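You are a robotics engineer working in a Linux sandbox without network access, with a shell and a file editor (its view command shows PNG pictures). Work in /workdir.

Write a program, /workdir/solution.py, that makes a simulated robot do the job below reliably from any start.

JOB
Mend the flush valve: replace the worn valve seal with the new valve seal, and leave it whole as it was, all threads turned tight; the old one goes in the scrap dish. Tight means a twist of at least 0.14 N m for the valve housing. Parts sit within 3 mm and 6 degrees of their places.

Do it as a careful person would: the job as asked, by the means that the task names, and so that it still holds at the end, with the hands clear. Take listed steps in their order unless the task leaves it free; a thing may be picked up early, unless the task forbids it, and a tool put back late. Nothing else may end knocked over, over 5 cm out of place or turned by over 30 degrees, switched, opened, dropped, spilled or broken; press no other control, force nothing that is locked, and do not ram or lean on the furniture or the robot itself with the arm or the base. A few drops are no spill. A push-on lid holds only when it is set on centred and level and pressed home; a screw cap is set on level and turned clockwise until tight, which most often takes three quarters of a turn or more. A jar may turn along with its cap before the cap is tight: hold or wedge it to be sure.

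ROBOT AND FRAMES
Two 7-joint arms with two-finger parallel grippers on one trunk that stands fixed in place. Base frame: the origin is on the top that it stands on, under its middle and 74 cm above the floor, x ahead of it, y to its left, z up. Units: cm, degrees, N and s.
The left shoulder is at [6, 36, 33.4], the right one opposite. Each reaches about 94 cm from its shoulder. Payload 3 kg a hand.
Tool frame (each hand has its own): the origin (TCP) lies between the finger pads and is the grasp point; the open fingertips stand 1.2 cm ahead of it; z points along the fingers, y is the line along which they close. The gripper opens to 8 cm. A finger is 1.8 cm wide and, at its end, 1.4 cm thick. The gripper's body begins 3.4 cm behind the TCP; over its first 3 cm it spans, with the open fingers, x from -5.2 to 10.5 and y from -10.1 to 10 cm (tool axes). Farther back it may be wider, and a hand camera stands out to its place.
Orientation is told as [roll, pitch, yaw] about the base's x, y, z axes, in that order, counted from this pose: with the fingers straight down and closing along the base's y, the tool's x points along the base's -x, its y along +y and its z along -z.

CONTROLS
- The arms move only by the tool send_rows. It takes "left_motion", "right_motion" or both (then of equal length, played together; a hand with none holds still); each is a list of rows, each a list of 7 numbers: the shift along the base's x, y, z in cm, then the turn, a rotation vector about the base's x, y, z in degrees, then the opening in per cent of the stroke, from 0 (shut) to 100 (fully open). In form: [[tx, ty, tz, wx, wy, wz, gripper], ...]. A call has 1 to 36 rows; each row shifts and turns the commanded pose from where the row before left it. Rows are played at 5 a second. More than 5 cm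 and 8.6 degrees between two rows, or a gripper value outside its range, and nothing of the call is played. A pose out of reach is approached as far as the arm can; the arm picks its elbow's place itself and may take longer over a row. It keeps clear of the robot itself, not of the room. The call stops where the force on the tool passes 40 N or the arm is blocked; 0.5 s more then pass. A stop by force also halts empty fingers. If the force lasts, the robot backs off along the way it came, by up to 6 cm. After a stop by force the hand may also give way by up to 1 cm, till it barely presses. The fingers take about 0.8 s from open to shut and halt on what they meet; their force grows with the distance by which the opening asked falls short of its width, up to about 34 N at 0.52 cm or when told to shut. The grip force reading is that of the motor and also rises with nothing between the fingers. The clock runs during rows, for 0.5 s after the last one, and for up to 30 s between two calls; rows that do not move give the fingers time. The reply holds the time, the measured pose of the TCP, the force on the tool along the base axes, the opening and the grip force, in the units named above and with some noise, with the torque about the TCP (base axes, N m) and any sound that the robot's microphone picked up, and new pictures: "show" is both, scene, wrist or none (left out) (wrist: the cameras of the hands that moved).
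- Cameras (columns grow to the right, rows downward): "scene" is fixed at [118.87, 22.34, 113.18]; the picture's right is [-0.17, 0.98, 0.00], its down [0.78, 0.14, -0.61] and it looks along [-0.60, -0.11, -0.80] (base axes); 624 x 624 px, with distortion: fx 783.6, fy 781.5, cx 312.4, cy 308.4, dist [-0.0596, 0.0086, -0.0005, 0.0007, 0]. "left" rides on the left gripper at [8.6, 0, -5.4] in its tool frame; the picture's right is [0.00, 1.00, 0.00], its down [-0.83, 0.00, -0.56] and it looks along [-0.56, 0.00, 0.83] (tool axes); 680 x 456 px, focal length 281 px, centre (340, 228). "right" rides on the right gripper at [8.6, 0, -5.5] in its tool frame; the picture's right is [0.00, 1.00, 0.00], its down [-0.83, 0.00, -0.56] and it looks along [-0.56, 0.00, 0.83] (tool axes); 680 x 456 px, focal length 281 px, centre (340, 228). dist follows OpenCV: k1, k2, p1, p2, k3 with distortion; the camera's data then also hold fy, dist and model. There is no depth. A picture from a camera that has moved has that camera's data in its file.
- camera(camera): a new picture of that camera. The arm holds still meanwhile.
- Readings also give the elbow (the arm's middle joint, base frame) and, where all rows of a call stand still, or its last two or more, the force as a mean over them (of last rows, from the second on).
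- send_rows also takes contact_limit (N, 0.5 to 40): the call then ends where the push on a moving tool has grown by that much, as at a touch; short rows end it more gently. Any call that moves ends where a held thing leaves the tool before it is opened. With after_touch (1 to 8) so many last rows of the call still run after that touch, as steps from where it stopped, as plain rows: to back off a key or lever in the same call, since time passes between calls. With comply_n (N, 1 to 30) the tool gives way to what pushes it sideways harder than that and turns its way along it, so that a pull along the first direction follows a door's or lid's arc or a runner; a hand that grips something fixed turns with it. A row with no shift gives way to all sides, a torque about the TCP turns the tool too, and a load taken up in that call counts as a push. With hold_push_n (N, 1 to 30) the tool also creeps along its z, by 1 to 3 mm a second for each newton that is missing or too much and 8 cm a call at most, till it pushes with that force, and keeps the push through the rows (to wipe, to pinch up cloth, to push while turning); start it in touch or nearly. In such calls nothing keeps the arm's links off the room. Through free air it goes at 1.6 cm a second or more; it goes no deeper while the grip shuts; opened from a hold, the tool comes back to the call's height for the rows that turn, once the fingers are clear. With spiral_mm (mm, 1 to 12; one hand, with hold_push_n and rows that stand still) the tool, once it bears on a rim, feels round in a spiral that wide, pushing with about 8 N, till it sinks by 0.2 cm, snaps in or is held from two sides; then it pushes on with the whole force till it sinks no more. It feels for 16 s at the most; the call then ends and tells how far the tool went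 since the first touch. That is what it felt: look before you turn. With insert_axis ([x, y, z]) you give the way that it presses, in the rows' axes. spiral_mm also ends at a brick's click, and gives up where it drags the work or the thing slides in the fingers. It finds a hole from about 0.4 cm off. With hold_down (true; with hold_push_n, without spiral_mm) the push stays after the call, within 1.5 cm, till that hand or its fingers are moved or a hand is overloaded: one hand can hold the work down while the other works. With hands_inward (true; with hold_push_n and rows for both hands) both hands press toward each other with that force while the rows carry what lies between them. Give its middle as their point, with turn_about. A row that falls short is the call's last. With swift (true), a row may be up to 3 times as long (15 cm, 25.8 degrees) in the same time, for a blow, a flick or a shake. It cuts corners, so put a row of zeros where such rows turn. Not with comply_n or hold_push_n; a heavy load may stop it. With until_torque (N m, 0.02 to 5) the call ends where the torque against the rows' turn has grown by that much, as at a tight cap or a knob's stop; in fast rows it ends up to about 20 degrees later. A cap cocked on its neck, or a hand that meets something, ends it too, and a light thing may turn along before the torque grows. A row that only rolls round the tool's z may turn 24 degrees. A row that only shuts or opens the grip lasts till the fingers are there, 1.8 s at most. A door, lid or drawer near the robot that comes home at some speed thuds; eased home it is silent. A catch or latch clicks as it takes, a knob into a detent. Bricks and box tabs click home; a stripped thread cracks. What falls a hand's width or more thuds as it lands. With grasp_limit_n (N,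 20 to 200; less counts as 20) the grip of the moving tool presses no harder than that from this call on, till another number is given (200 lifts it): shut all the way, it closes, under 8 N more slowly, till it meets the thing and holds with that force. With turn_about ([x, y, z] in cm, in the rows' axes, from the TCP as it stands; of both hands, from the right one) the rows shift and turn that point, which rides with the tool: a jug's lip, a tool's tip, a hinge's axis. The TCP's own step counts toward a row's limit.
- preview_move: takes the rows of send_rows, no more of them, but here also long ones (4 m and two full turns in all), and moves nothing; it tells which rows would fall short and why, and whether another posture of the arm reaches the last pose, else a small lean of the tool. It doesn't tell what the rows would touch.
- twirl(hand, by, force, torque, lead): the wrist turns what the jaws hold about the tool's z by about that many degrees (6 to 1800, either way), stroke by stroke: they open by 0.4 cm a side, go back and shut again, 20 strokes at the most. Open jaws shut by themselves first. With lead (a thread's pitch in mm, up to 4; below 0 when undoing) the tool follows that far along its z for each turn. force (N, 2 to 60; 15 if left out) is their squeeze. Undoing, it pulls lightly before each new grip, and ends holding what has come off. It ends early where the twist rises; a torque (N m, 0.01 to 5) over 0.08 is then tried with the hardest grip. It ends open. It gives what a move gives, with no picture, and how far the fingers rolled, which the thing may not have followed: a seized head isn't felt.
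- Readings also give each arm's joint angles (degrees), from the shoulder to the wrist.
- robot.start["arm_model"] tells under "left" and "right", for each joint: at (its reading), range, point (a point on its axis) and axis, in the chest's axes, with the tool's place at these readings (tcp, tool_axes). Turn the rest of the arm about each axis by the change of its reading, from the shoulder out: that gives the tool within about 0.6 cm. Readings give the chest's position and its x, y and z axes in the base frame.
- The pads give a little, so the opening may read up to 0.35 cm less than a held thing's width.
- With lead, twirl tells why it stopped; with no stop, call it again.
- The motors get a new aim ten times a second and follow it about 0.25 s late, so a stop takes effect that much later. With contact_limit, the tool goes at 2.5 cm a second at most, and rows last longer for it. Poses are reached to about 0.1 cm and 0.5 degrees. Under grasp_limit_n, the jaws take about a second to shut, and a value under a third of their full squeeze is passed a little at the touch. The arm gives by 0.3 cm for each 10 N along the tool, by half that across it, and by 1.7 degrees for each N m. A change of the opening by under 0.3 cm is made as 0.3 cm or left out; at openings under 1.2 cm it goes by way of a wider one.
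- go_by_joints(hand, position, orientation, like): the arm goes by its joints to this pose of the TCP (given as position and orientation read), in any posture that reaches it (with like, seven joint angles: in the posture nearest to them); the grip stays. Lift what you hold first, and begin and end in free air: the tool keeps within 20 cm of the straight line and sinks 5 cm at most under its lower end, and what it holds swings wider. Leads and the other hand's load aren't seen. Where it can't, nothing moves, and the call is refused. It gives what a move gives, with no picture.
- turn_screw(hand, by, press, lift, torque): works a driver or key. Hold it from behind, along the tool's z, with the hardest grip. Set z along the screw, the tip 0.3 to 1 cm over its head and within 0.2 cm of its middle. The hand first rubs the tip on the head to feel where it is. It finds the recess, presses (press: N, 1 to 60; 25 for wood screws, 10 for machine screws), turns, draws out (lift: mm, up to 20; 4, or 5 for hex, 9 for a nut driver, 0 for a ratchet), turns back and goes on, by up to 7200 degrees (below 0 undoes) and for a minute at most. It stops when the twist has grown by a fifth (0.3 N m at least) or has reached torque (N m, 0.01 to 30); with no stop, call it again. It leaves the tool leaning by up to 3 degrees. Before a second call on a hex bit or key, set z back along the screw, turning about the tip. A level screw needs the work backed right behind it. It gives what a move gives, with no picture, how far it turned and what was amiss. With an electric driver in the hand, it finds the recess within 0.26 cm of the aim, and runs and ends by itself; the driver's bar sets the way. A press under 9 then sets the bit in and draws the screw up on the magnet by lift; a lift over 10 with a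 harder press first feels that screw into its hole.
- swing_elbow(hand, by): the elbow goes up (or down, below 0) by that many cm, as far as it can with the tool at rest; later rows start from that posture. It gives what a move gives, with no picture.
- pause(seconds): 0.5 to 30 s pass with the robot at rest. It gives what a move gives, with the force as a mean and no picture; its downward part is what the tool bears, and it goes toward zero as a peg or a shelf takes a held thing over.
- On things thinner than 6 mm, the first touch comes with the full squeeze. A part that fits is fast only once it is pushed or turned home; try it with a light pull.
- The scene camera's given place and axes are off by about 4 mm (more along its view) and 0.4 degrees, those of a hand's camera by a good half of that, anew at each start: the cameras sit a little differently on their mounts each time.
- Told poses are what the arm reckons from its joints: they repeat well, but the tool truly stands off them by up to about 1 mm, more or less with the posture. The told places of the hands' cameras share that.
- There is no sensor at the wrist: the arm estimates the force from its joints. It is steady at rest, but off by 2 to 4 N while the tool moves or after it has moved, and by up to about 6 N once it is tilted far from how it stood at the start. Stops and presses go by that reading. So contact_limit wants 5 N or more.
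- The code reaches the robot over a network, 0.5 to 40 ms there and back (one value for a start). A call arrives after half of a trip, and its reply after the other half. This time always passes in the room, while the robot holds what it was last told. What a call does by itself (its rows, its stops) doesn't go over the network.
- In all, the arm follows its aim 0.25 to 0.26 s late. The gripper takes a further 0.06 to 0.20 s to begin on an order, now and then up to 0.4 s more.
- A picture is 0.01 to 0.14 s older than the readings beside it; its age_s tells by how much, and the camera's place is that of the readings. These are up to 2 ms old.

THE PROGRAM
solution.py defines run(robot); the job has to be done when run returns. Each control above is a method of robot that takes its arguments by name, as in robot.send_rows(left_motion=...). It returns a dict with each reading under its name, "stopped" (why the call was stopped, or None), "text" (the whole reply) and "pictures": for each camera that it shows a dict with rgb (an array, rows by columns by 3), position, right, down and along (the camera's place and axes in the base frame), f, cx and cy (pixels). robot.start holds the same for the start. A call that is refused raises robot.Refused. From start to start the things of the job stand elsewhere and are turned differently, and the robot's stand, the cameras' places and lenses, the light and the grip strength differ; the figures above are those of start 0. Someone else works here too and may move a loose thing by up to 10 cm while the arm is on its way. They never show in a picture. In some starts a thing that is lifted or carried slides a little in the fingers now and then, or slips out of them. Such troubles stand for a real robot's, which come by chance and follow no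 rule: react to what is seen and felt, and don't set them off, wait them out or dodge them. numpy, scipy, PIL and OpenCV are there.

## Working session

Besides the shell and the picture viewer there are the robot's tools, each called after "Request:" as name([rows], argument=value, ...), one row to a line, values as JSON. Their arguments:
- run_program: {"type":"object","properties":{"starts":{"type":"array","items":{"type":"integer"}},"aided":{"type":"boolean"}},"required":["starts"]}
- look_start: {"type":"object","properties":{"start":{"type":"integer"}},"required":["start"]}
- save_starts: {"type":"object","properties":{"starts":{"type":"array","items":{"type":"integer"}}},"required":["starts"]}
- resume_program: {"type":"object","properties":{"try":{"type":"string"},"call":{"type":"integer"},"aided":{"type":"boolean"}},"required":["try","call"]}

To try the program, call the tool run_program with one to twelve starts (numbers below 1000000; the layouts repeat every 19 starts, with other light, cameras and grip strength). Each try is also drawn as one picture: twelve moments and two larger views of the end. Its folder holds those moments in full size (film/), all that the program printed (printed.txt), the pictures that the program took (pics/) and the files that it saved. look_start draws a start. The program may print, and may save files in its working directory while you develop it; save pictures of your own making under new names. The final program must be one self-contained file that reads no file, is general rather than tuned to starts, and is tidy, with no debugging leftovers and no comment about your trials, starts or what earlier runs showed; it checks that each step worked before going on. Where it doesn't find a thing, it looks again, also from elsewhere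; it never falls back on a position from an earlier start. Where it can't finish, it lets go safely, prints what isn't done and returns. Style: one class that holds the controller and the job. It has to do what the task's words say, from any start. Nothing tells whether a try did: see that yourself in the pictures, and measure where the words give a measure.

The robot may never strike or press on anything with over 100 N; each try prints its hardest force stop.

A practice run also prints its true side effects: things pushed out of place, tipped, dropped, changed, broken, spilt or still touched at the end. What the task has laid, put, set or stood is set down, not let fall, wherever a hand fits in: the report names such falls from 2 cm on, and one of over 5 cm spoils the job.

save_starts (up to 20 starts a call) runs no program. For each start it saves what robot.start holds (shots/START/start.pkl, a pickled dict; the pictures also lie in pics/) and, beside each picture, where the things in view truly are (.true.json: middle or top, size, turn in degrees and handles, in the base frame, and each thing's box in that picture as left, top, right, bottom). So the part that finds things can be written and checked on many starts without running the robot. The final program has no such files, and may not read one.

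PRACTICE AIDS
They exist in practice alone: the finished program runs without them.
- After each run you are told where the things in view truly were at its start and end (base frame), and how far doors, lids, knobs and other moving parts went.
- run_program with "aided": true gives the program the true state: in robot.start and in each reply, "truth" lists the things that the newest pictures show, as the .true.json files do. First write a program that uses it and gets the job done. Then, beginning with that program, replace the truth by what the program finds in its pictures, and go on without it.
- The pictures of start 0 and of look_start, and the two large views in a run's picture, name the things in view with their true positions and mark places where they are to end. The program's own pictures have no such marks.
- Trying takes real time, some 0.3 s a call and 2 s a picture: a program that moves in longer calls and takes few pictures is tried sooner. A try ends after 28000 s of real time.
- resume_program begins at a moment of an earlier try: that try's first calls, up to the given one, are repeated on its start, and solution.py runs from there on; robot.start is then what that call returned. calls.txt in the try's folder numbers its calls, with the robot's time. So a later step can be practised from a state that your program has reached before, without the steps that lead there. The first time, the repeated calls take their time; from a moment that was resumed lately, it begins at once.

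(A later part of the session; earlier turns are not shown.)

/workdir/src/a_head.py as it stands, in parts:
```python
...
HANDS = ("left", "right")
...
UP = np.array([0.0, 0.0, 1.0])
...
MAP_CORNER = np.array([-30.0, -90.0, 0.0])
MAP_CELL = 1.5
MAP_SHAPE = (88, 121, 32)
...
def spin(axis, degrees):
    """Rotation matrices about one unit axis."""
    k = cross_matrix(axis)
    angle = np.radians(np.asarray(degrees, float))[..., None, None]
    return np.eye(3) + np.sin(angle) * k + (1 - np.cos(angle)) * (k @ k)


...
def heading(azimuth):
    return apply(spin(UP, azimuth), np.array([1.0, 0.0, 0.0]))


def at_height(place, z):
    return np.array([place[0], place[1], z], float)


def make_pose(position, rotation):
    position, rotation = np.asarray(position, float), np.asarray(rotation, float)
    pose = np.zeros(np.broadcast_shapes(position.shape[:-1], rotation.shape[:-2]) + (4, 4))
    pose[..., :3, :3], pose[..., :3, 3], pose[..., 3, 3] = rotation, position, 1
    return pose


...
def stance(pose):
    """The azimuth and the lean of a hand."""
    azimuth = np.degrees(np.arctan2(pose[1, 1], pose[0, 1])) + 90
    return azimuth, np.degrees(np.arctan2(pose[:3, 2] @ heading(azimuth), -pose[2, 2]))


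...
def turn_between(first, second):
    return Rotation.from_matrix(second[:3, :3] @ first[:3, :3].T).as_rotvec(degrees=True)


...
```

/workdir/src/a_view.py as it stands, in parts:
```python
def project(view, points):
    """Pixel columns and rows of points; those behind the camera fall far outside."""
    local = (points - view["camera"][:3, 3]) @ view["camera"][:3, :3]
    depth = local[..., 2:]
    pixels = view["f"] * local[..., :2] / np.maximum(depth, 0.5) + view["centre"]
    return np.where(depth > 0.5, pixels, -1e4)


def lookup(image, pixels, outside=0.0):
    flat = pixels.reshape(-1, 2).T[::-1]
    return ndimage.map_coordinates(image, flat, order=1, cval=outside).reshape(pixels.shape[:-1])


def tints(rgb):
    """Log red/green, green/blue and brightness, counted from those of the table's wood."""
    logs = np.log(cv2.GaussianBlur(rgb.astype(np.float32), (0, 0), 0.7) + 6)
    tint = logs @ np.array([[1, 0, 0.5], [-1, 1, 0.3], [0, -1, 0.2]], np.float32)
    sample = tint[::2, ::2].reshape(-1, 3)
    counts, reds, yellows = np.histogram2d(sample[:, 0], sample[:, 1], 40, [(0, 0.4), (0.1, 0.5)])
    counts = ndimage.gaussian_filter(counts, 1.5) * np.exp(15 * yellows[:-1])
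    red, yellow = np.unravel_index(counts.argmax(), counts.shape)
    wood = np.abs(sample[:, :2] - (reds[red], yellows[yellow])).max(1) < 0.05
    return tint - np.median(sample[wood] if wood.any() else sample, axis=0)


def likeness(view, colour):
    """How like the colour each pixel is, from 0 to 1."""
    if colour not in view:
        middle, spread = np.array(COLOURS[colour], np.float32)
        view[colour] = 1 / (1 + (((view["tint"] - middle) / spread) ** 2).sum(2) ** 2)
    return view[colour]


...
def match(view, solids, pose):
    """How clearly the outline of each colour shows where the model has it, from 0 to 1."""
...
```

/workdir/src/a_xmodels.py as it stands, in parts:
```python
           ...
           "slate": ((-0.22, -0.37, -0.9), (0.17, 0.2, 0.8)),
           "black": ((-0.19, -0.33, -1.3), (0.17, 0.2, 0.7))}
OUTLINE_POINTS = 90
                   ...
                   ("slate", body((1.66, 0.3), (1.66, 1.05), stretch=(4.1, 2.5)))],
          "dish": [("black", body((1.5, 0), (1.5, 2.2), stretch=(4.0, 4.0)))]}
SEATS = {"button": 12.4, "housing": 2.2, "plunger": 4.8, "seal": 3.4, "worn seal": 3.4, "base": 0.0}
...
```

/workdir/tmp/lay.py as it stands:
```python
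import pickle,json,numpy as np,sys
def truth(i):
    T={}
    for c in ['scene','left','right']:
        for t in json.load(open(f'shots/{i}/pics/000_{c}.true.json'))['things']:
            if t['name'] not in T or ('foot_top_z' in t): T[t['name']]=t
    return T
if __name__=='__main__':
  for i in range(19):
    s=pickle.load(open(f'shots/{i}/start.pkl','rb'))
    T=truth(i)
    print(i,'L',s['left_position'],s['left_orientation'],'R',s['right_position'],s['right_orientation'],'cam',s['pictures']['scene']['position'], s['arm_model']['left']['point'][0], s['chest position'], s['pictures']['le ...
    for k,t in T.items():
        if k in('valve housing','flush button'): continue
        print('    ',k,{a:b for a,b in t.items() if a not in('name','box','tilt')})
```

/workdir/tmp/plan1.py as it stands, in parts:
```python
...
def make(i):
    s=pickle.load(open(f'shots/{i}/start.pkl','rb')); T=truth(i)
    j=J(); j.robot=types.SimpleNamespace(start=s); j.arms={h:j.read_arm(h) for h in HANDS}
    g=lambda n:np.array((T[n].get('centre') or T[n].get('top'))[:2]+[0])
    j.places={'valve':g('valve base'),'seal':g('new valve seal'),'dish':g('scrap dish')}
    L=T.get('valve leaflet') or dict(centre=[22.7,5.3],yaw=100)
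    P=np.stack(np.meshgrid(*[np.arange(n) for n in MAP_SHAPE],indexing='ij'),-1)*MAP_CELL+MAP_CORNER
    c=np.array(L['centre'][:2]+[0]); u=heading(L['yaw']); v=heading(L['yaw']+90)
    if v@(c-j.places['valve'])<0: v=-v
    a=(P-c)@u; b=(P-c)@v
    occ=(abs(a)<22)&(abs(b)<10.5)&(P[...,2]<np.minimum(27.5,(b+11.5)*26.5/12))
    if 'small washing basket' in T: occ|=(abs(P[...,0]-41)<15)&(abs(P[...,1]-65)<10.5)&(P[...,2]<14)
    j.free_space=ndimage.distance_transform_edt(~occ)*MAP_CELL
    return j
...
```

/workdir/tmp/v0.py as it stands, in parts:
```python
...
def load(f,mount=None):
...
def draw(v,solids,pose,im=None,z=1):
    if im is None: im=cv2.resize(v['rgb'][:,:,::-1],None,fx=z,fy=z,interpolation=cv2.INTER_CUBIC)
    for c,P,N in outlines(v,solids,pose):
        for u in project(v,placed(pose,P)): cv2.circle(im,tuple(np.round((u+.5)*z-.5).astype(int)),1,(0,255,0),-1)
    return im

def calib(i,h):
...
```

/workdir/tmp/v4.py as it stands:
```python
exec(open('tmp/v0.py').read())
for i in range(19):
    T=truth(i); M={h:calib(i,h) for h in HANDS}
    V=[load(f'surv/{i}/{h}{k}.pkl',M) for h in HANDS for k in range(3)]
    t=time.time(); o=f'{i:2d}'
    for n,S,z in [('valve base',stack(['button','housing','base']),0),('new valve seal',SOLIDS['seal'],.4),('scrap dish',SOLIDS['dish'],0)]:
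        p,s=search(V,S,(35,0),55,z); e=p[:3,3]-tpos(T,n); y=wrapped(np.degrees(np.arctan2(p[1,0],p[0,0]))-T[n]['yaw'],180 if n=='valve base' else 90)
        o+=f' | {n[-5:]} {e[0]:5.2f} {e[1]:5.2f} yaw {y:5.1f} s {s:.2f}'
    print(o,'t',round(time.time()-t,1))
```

View /workdir/tmp/m.png

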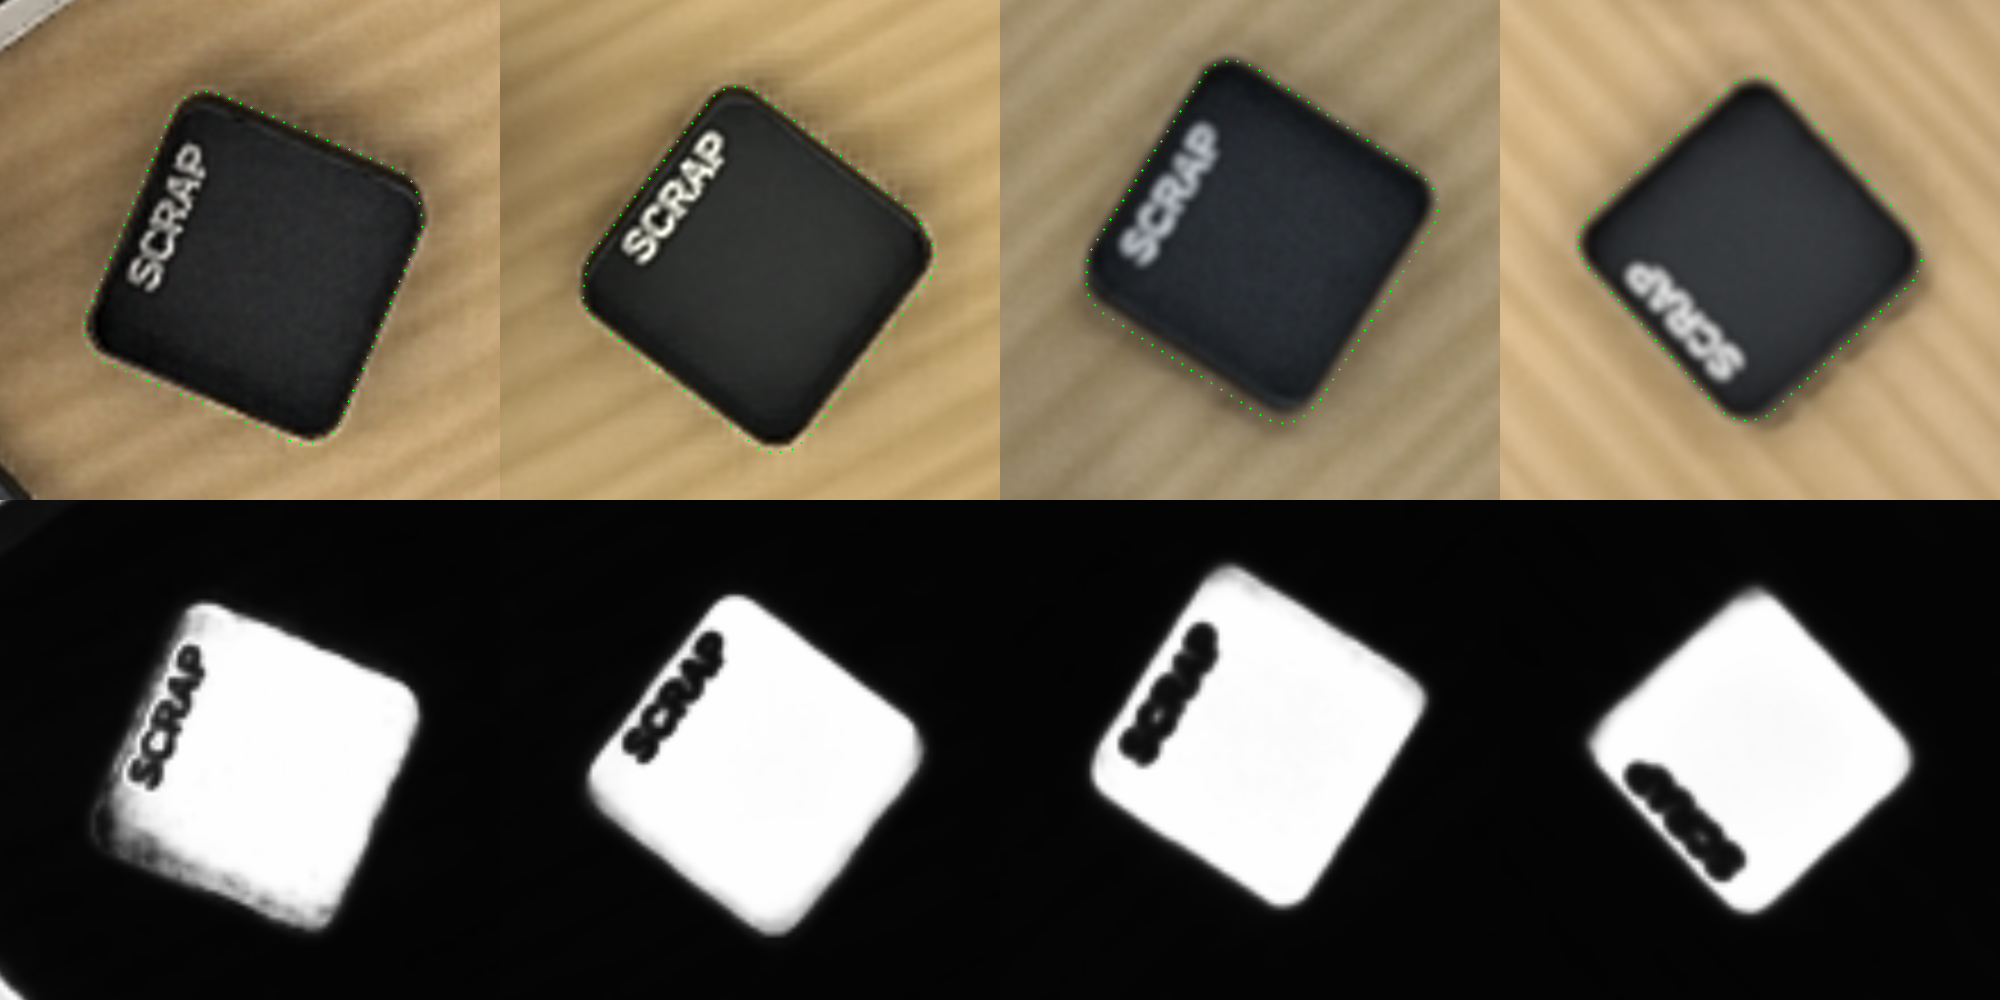

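```bash
cd /workdir; python - <<'E'
s=open('src/a_xmodels.py').read()
s=s.replace('"black": ((-0.19, -0.33, -1.3), (0.17, 0.2, 0.7))','"black": ((-0.19, -0.33, -1.3), (0.22, 0.28, 0.9))').replace('stretch=(4.0, 4.0)','stretch=(3.85, 3.85)')
open('src/a_xmodels.py','w').write(s)
s=open('src/a_view.py').read()
s=s.replace("    return tint - np.median(sample[wood] if wood.any() else sample, axis=0)","    return np.maximum(tint - np.median(sample[wood] if wood.any() else sample, axis=0), np.float32(-1.3))")
open('src/a_view.py','w').write(s)
E
python tmp/v4.py | cut -c1-3,84-
cat > tmp/v6.py <<'E'
exec(open('tmp/v0.py').read())
def carve(views):
    cells = np.moveaxis(np.indices(MAP_SHAPE), 0, -1) * MAP_CELL + MAP_CORNER
    clear = np.zeros(MAP_SHAPE, bool)
    for view in views:
        wood = ndimage.binary_opening(likeness(view, "wood") > 0.5, iterations=2)
        wood = ndimage.binary_erosion(wood, iterations=2).astype(np.float32)
        clear |= lookup(wood, project(view, cells)) > 0.5
    return clear
ims=[]
for i in [0,2,5,7,8,12,14,15]:
    T=truth(i); M={h:calib(i,h) for h in HANDS}
    V=[load(f'surv/{i}/{h}{k}.pkl',M) for h in HANDS for k in range(3)]
    t=time.time(); clear=carve(V)
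    labels,n=ndimage.label(clear[...,0]); sizes=np.bincount(labels.ravel())[1:]; bare=np.isin(labels,1+np.flatnonzero(sizes>40))
    table=np.zeros(bare.shape,np.uint8); cv2.fillConvexPoly(table,cv2.convexHull(cv2.findNonZero(bare.astype(np.uint8))),1)
    H=np.logical_and.accumulate(~clear,2).sum(2)*MAP_CELL*table
    print(i,time.time()-t)
    im=cv2.applyColorMap(np.clip(H*8,0,255).astype(np.uint8),cv2.COLORMAP_JET); im[table==0]=128; im[bare]=255
    im=cv2.resize(im,None,fx=4,fy=4,interpolation=cv2.INTER_NEAREST)
    L=T.get('valve leaflet')
    if L:
        c=np.array(L['centre']); P=np.array([c+heading(L['yaw'])*a*21+heading(L['yaw']+90)*b*9.65 for a,b in[(1,1),(1,-1),(-1,-1),(-1,1)]])
        cv2.polylines(im,[(((P-MAP_CORNER)[:,1::-1]/MAP_CELL+.5)*4).astype(np.int32)],True,(0,0,0))
    cv2.putText(im,str(i),(5,20),0,.7,(0,0,0),2); ims.append(im)
cv2.imwrite('tmp/m.png',np.vstack([np.hstack(ims[:4]),np.hstack(ims[4:])]))
E
python tmp/v6.py
```

```text
 0 h  0.09  0.26 yaw   0.0 s 0.78 t 1.3
 1 h -0.10  0.21 yaw   0.4 s 0.87 t 1.3
 2 h -0.59  0.10 yaw   0.7 s 0.60 t 1.3
 3 h -0.06 -0.19 yaw  -0.3 s 0.92 t 1.3
 4 h -0.29 -0.19 yaw   1.4 s 0.75 t 1.2
 5 h  0.12 -0.25 yaw   0.4 s 0.79 t 1.2
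 6 h -0.15 -0.23 yaw   0.4 s 0.86 t 1.3
 7 h -0.06  0.01 yaw  -0.1 s 0.81 t 1.3
 8 h -0.13  0.21 yaw  -1.2 s 0.83 t 1.2
 9 h -0.15 -0.34 yaw  -0.1 s 0.80 t 1.3
10 h  0.12 -0.04 yaw   0.4 s 0.92 t 1.3
11 h  0.17 -0.09 yaw  -0.5 s 0.83 t 1.3
12 h -0.22  0.09 yaw   1.8 s 0.85 t 1.2
13 h -0.19 -0.42 yaw   0.7 s 0.76 t 1.3
14 h -0.05 -0.05 yaw   0.0 s 0.87 t 1.3
15 h -0.43  0.25 yaw  -1.0 s 0.61 t 1.3
16 h -0.07  0.09 yaw   0.2 s 0.92 t 1.2
17 h -0.00  0.02 yaw  -0.1 s 0.79 t 1.3
18 h -0.07 -0.17 yaw   0.2 s 0.92 t 1.3
0 0.16400623321533203
2 0.1551365852355957
5 0.15308523178100586
7 0.15238499641418457
8 0.14724421501159668
12 0.13701462745666504
14 0.15253043174743652
15 0.16229701042175293
```

View /workdir/tmp/m.png

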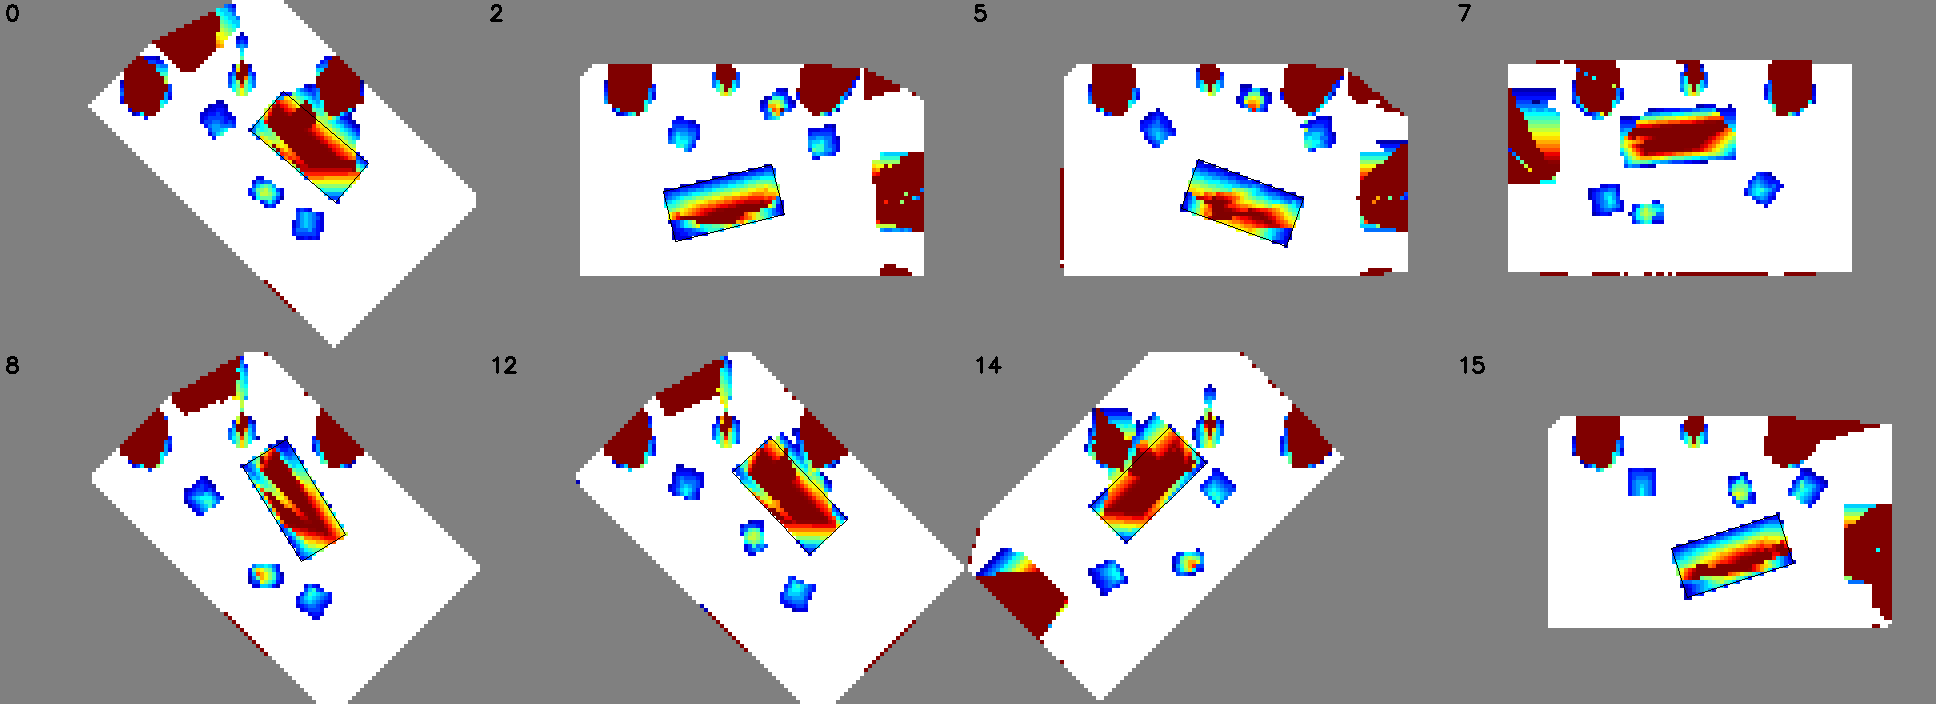

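```bash
cd /workdir; for f in 4 7 9 10 15; do echo "--- e$f"; cat dev/e$f.py; done | cut -c1-210
```

```text
--- e4
def run(robot):
    x=X(robot); h='right'; o='left'
    x.grip={'left':0,'right':0}
    V=np.array([49.8,-15.3,0])
    RS=side(-100,90); d=RS[:,2]; RW=tilted(80)
    x.jaw(o,100)
    x.move(o,V-12*d+[0,0,9],RS,v=2)
    P=np.array([58,-32,0.])
    x.move(h,P+[0,0,22],RW); x.move(h,P+[0,0,3],RW,v=3)
    x.move(h,P+[0,0,1.0],v=.2,contact_limit=5)
    x.jaw(h,75)
    x.move(h,P+[0,0,20],RW)
    RW=tilted(-60)
    x.move(h,V+[0,0,19],RW,g=100); x.look(h,'d0'); brief(x,'base','housing','button')
    x.move(h,V+[0,0,11.0],RW,v=1.5,contact_limit=10)
    x.jaw(h,0,grasp_limit_n=200)
    x.send(h,[[0]*7]*5,hold_push_n=20,hold_down=True)
    for i in range(8):
        x.send(h,[[0,0,0,0,0,2.5,0],[0]*7,[0]*7,[0]*7],hold_push_n=20,hold_down=True)
    x.look(o,'d1'); brief(x,'base','housing')
    for i in range(4):
        x.send(h,[[0,0,0,0,0,8,0]]*5+[[0]*7]*2,hold_push_n=20,hold_down=True)
        x.look(o,f'd2{i}'); brief(x,'base','housing')
--- e7
def run(robot):
    x=X(robot); h='right'; o='left'
    x.grip={'left':100,'right':0}
    V=np.array([49.8,-15.2,0]); N=dict(tag=None)
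    P=np.array([66,-8,0.])
    x.move(h,P+[0,0,26],tilted(30),**N); x.move(h,P+[0,0,10],v=2,**N); x.move(h,P+[0,0,8],v=.2,contact_limit=5,**N)
    x.jaw(h,100); x.move(h,P+[0,0,22],**N)
    x.move(h,V+[0,0,20],tilted(80),g=40,**N)
    x.move(h,V+[0,0,10.9],v=1,contact_limit=6,**N); x.jaw(h,0,grasp_limit_n=20)
    x.move(h,V+[0,0,22],v=1,**N)
    P=np.array([66,-22,0.])
    x.move(h,P+[0,0,22],**N); x.move(h,P+[0,0,7.5],v=2,**N); x.move(h,P+[0,0,5.5],v=.2,contact_limit=5,**N)
    x.jaw(h,50); x.move(h,P+[0,0,20],**N)
    f=np.array([np.cos(np.radians(80)),np.sin(np.radians(80)),0])
    R=side(80,45)
    x.move(h,V-8*f+[0,0,20],tilted(-10),**N); x.move(h,V-8*f+[0,0,20],tilted(-100)); x.move(h,V-.5*f+[0,0,17],R,g=75); x.look(h,'j0')
    x.move(h,V-.5*f+[0,0,4.9],R,v=.5,contact_limit=5)
    x.jaw(h,0,grasp_limit_n=60,tag='jaw')
    x.move(o,V+8*f+[0,0,8.5],side(-100,90),g=30,v=2); x.look(o,'j1')
    x.move(o,V+.5*f+[0,0,8.5],side(-100,90),v=.5,contact_limit=5)
    x.jaw(o,0,grasp_limit_n=200,tag='jaw'); x.look(o,'j2'); x.look(h,'j3'); x.look('scene','j4')
    for i in range(14):
        r=x.send(h,[[0,0,.15,0,0,0,0],[0]*7,[0]*7,[0]*7]); print('      o',r['left_position'],r['left_force'])
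        if 'pop' in r['text']: break
    x.look(h,'j5'); brief(x,'base','worn')
    x.jaw(o,30); x.move(o,V+10*f+[0,0,8.5],v=2); x.look(o,'j6');brief(x,'base','worn')
    for i in range(4):
        x.move(h,x.pos(h)+[0,0,1.],v=.5,settle=3); x.look(o,'j7'); brief(x,'base','worn')
    if x.truth['valve base']['foot_top_z'][0]<.2:
        x.move(h,V-.5*f+[0,0,17],v=1); x.look(h,'j8'); x.look(o,'j9'); brief(x,'base','worn')
--- e9
def run(robot):
    x=X(robot); h='right'; o='left'
    x.grip={'left':0,'right':0}
    V=np.array([49.8,-15.0,0]); N=dict(tag=None)
    f=np.array([np.cos(np.radians(80)),np.sin(np.radians(80)),0])
    x.move(h,x.pos(h)+[0,0,1.1],v=.3)
    x.send(h,[[0,0,-.2,0,0,0,0]]+[[0]*7]*2)
    x.jaw(o,30,tag='jaw'); x.move(o,V+6*f+[0,0,12.6],v=1,contact_limit=8);x.move(o,V+6*f+[0,0,7],v=1.5); x.look(o,'k0'); brief(x,'base','worn')
    V=np.array(x.truth['valve base']['centre'])*[1,1,0]
    x.move(o,V+.5*f+[0,0,7],v=.5,contact_limit=6); x.jaw(o,0,tag='jaw')
    for i in range(12):
        r=x.send(h,[[0,0,.25,0,0,0,0]]*2+[[0]*7]*2)
        if r['stopped']: break
    x.look(h,'k1');x.look(o,'k2'); brief(x,'base','worn')
    x.jaw(o,60); x.move(o,V+12*f+[0,0,9],v=2,**N); x.move(o,V+12*f+[0,0,30],**N); x.move(o,[50,45,35],tilted(80),**N)
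    D=np.array([46.8,24.8,0])
    x.move(h,D-.5*f+[0,0,20]); x.look(h,'k3');x.move(h,D-.5*f+[0,0,5],v=2);x.move(h,D-.5*f+[0,0,1],v=.2,contact_limit=5); x.look(h,'k4'); x.look('scene','k5'); brief(x,'worn','dish')
    x.jaw(h,70); x.move(h,D-.5*f+[0,0,20],v=2); x.look(h,'k6'); brief(x,'worn','dish')
    S=np.array([39.6,-35.1,0]); R=tilted(0)
    x.move(h,[50,0,30],tilted(-60),**N); x.move(h,S+[0,0,25],R,**N); x.move(h,S+[0,0,8],R,g=80,**N); x.look(h,'k7')
    x.move(h,S+[0,0,1.75],v=.5,contact_limit=5); x.jaw(h,0,grasp_limit_n=200,tag='jaw'); x.look(h,'k8')
    x.move(h,S+[0,0,20],**N); x.look(h,'k9'); brief(x,'new')
    x.move(h,V+[0,0,20],R); x.look(h,'k10'); brief(x,'new','base')
--- e10
def run(robot):
    x=X(robot); h='right'; o='left'
    x.grip={'left':60,'right':0}
    N=dict(tag=None)
    x.look(h,'l0'); brief(x,'base','new')
    off=np.array(x.truth['new valve seal']['centre'])-x.pos(h); off[2]=0
    for d in [0.5,0.35,0.25,0.15,0.0]:
        V=np.array(x.truth['valve base']['centre'])*[1,1,0]
        print('=== offset',d,off)
        x.move(h,V-off+[0,d,16],v=2,**N)
        x.move(h,V-off+[0,d,16],v=2)
        r=x.move(h,V-off+[0,d,13.5],v=.3,contact_limit=16)
        x.send(h,[[0]*7]*3)
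        x.look(h,'l_%d'%(d*100)); brief(x,'base','new')
        if not r['stopped']: break
        x.move(h,x.pos(h)+[0,0,1.5],v=1)
        x.look(h,'l_%db'%(d*100)); brief(x,'base','new')
        off=np.array(x.truth['new valve seal']['centre'])-x.pos(h); off[2]=0
--- e15
def run(robot):
    x=X(robot); h='right'; o='left'
    x.grip={'left':60,'right':0}
    N=dict(tag=None)
    x.jaw(h,90); x.move(h,x.pos(h)+[0,0,9],**N); x.look(h,'q0'); brief(x,'base','housing')
    P=np.array([58,-31.9,0.]); R=tilted(0)
    x.move(h,P+[0,0,20],R,**N); x.move(h,P+[0,0,8],g=75,**N); x.look(h,'q1'); brief(x,'button')
    x.move(h,P+[0,0,1.4],v=.5,contact_limit=6); x.look(h,'q2'); x.jaw(h,0,tag='jaw'); x.move(h,P+[0,0,19],v=2);x.look(h,'q3'); brief(x,'button')
    V=np.array([50.3,-14.5,0])
    x.move(h,V+[0,0,19],tilted(-22),v=3);x.look(h,'q4'); brief(x,'housing','base','button')
    for d in [0.5,0.4,0.3,0.2,0.1,0.0]:
        off=np.array(x.truth['flush button']['centre'])-x.pos(h); off[2]=0
        V=np.array(x.truth['valve base']['centre'])*[1,1,0]
        print('=== offset',d,off)
        x.move(h,V-off+[0,d,16],v=2,**N)
        x.move(h,V-off+[0,d,16],v=2)
        r=x.move(h,V-off+[0,d,14.2],v=.2,contact_limit=12)
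        x.look(h,'q_%d'%(d*100)); brief(x,'base','button')
        if x.pos(h)[2]<14.85: break
        x.move(h,[*x.pos(h)[:2],16],v=1,**N)
        x.look(h,'q_%db'%(d*100)); brief(x,'base','button')
    for i in range(14):
        r=x.send(h,[[0,0,-.1,0,0,0,0]]*2+[[0]*7]*2)
        if r['stopped'] or r[h+'_force'][2]>30: break
    x.look(h,'q5'); brief(x,'base','button')
    x.send(h,[[0,0,.3,0,0,0,0]]*3+[[0]*7]*2)
    x.jaw(h,80); x.move(h,x.pos(h)+[0,0,8]); x.look(h,'q6'); brief(x,'base','button','housing')
```

```bash
cd /workdir; grep -v "^     \[.stopped" runs/016_start16/printed.txt | cut -c1-260 | head -50; grep -h -o "heard[^']*" runs/01*/printed.txt | sort | uniq -c; grep -h "^     \[.stopped" runs/01*/printed.txt | cut -c1-200 | sed 's/[0-9.]\+/N/g' | sort | uniq -c | sort -rn | head -12
```

```text
send t 442.9 stop None [50.22, -14.23, 11.5] [0.3, 0.0, -89.8] [-0.8, -1.5, 14.2] [-0.16, 0.08, -0.03] 5.5 38.1 [51.7, 14.5, -24.0, 138.9, 12.2, 28.1, 107.3]
   T base [50.2, -14.2, 6.9] y50.0 t0 [0.0, 13.8] | housing [50.2, -14.2, 7.8] y-45.0 t0 [2.7, 12.9]
send t 453.9 stop None [50.27, -14.3, 10.89] [0.0, -0.1, -90.1] [4.4, 2.4, 14.8] [-0.3, 0.2, 0.04] 5.58 39.0 [50.1, 15.4, -22.5, 138.6, 12.4, 27.7, 107.4]
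   T base [50.3, -14.8, 6.9] y48.0 t0 [0.0, 13.8] | housing [50.3, -14.8, 7.8] y-130.0 t0 [2.7, 12.9]
send t 463.8 stop None [50.05, -14.25, 10.77] [0.0, 0.0, -90.3] [3.4, -0.5, 13.8] [0.06, 0.06, 0.12] 5.55 39.1 [48.8, 15.2, -21.1, 139.0, 11.9, 27.3, 108.0]
   T base [50.1, -14.8, 6.9] y43.0 t0 [0.0, 13.8] | housing [50.1, -14.8, 7.7] y139.0 t0 [2.6, 12.8]
send t 474.8 stop None [50.06, -14.33, 10.86] [0.1, 0.2, -90.0] [4.8, 1.6, 14.4] [-0.18, 0.33, 0.06] 5.55 39.0 [47.2, 14.9, -19.7, 139.1, 11.1, 27.1, 108.2]
   T base [50.1, -14.7, 6.9] y39.0 t0 [0.0, 13.8] | housing [50.1, -14.7, 7.6] y48.0 t0 [2.5, 12.7]
send t 484.7 stop None [50.07, -14.24, 10.89] [0.2, 0.0, -89.9] [4.4, 1.5, 15.0] [-0.07, 0.08, -0.05] 5.55 39.5 [46.3, 14.7, -18.7, 139.1, 10.1, 27.1, 109.0]
   T base [50.1, -14.6, 6.9] y37.0 t0 [0.0, 13.8] | housing [50.1, -14.6, 7.5] y-42.0 t0 [2.4, 12.7]
send t 494.6 stop None [50.04, -14.38, 10.75] [-0.1, -0.3, -89.9] [3.3, 1.1, 13.3] [-0.13, 0.07, -0.05] 5.55 38.9 [45.3, 14.9, -17.9, 139.0, 9.5, 27.4, 109.3]
   T base [50.1, -14.7, 6.9] y35.0 t0 [0.0, 13.8] | housing [50.1, -14.7, 7.5] y-132.0 t0 [2.4, 12.6]
send t 504.9 stop None [50.12, -14.3, 10.83] [0.0, 0.2, -90.1] [0.7, 0.2, 14.8] [-0.05, -0.01, 0.09] 5.55 39.2 [44.1, 14.7, -16.8, 139.0, 9.6, 27.1, 109.4]
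   T base [50.1, -14.5, 6.9] y33.0 t0 [0.0, 13.8] | housing [50.1, -14.5, 7.4] y137.0 t0 [2.3, 12.5]
send t 516.1 stop None [50.15, -14.26, 10.86] [0.1, 0.0, -90.1] [5.0, -0.1, 16.6] [-0.09, 0.36, 0.07] 5.55 38.9 [43.5, 14.7, -16.2, 138.9, 8.8, 27.2, 110.0]
   T base [50.2, -14.5, 6.9] y32.0 t0 [0.0, 13.8] | housing [50.2, -14.5, 7.3] y47.0 t0 [2.2, 12.4]
send t 524.9 stop stopped in row 4 (right hand): the torque grew by the amount asked; the commanded pose is now the measured one [50.04, -14.31, 10.88] [-0.1, 0.1, -28.0] [-0.3, -0.1, 0.6] [0.02, -0.1, 0.0] 5.53 38.8 [32.4, 13.9, -5.8, 139.2, 3.1, 27.1, 52.0]
   T base [50.3, -14.5, 6.9] y24.0 t0 [0.0, 13.8] | housing [50.3, -14.5, 7.3] y18.0 t0 [2.2, 12.4]
clock: 524.9
left_position: [50.09, 44.95, 34.89]
left_orientation: [0.2, 0.3, 80.3]
left_force: [-1.2, -1.2, 1.0]
left_ft_torque: [0.16, -0.23, 0.06]
left_gripper_width: 4.75
left_grasp_force: 0.0
left_joint angles: [-18.4, -17.6, 6.4, 134.9, 2.4, 62.9, 66.9]
left_elbow: [4.69, 34.59, 66.0]
right_position: [50.04, -14.31, 10.88]
right_orientation: [-0.1, 0.1, -28.0]
right_force: [-0.3, -0.1, 0.6]
right_ft_torque: [0.02, -0.1, 0.0]
right_gripper_width: 5.53
right_grasp_force: 38.8
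right_joint angles: [32.4, 13.9, -5.8, 139.2, 3.1, 27.1, 52.0]
right_elbow: [19.6, -28.42, 62.1]
right joints allow a turn about the tool's z of: [110.0, -300.0]
chest position: [-0.0, 0.02, 33.38]
chest axes: [[1.0, 0.0, 0.0], [0.0, 1.0, 0.0], [0.0, 0.0, 1.0]]
stopped in row 4 (right hand): the torque grew by the amount asked; the commanded pose is now the measured one
      1 heard: snap
     17      ["stopped in row N (right hand): the force on the tool changed by as much as was asked; the commanded pose now lies on the row's line, as far along as the tool got"]
      5      ['stopped in row N (right hand): the torque grew by the amount asked; the commanded pose is now the measured one']
```

```bash
cd /workdir; cat > tmp/v7.py <<'E'
exec(open('tmp/v0.py').read())
M={h:calib(16,h) for h in HANDS}
N={'flush button':'button','valve housing':'housing','valve plunger':'plunger','new valve seal':'seal','worn valve seal':'worn seal'}
ims=[]
for f,n in [('011_start16/k8','seal'),('011_start16/k10','seal'),('012_start16/l_35b','seal'),('011_start16/k3','worn seal'),('014_start16/n2','plunger'),('014_start16/n_30b','plunger'),('015_start16/o3','housing'),('017_start16/q3','button'),('017_start16/q4','button')]:
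    v=load(f'runs/{f}.pkl',M); t=[t for t in v['p']['truth'] if N.get(t['name'])==n][0]
    H=SOLIDS[n][0][1][:,2].max()
    P=make_pose(at_height(t['centre'],t['centre'][2]-H/2),spin(UP,stance(v['tool'])[0])); 
    p=fit([v],SOLIDS[n],P,np.eye(6)[[0,1,2,4]],.6)
    print(f,n,'w',v['width'],'true rel',P[:3,3]-v['tool'][:3,3],'tilt',t['tilt'],'err (own axes)',P[:3,:3].T@(p-P)[:3,3],'fit tilt',P[:3,:3].T@turn_between(P,p),match(v,SOLIDS[n],p))
    ims.append(draw(v,SOLIDS[n],p,z=2)[250:,330:1030])
cv2.imwrite('tmp/m.png',np.vstack([np.hstack(ims[k:k+3]) for k in (0,3,6)]))
E
python tmp/v7.py
```

```text
011_start16/k8 seal w 3.58 true rel [-0.41  0.   -1.35] tilt 0 err (own axes) [-1.23 -0.   -0.99] fit tilt [ 0.   14.99  0.  ] {'red': np.float32(0.899021)}
011_start16/k10 seal w 3.58 true rel [-0.44  0.   -1.38] tilt 1 err (own axes) [-1.24 -0.03 -0.97] fit tilt [-0.   15.77  0.  ] {'red': np.float32(0.92797047)}
012_start16/l_35b seal w 3.58 true rel [-0.4   0.   -1.31] tilt 1 err (own axes) [-1.14  0.04 -0.98] fit tilt [ 0.   15.22 -0.  ] {'red': np.float32(0.91520905)}
011_start16/k3 worn seal w 4.25 true rel [ 0.17  0.81 -1.61] tilt 1 err (own axes) [0.02 0.1  0.05] fit tilt [ 0.    4.49 -0.  ] {'brown': np.float32(0.5552415)}
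014_start16/n2 plunger w 1.73 true rel [ 0.   -0.01 -6.03] tilt 0 err (own axes) [-0.06  0.07 -0.16] fit tilt [-0.    2.61 -0.  ] {'yellow': np.float32(0.9324508)}
014_start16/n_30b plunger w 1.73 true rel [ 0.06 -0.03 -6.03] tilt 0 err (own axes) [ 0.04  0.07 -0.15] fit tilt [0.   1.01 0.  ] {'yellow': np.float32(0.91015184)}
015_start16/o3 housing w 5.5 true rel [ 0.03 -0.03 -8.8 ] tilt 0 err (own axes) [-0.04  0.02  0.03] fit tilt [0.   1.48 0.  ] {'blue': np.float32(0.7084883)}
017_start16/q3 button w 4.1 true rel [ 0.12 -0.05 -1.45] tilt 0 err (own axes) [0.55 0.14 0.07] fit tilt [0.   0.65 0.  ] {'pale': np.float32(0.2016977)}
017_start16/q4 button w 4.1 true rel [ 0.03 -0.03 -1.42] tilt 0 err (own axes) [-0.12  0.01 -0.25] fit tilt [-0.   -1.81 -0.  ] {'pale': np.float32(0.44986933)}
```

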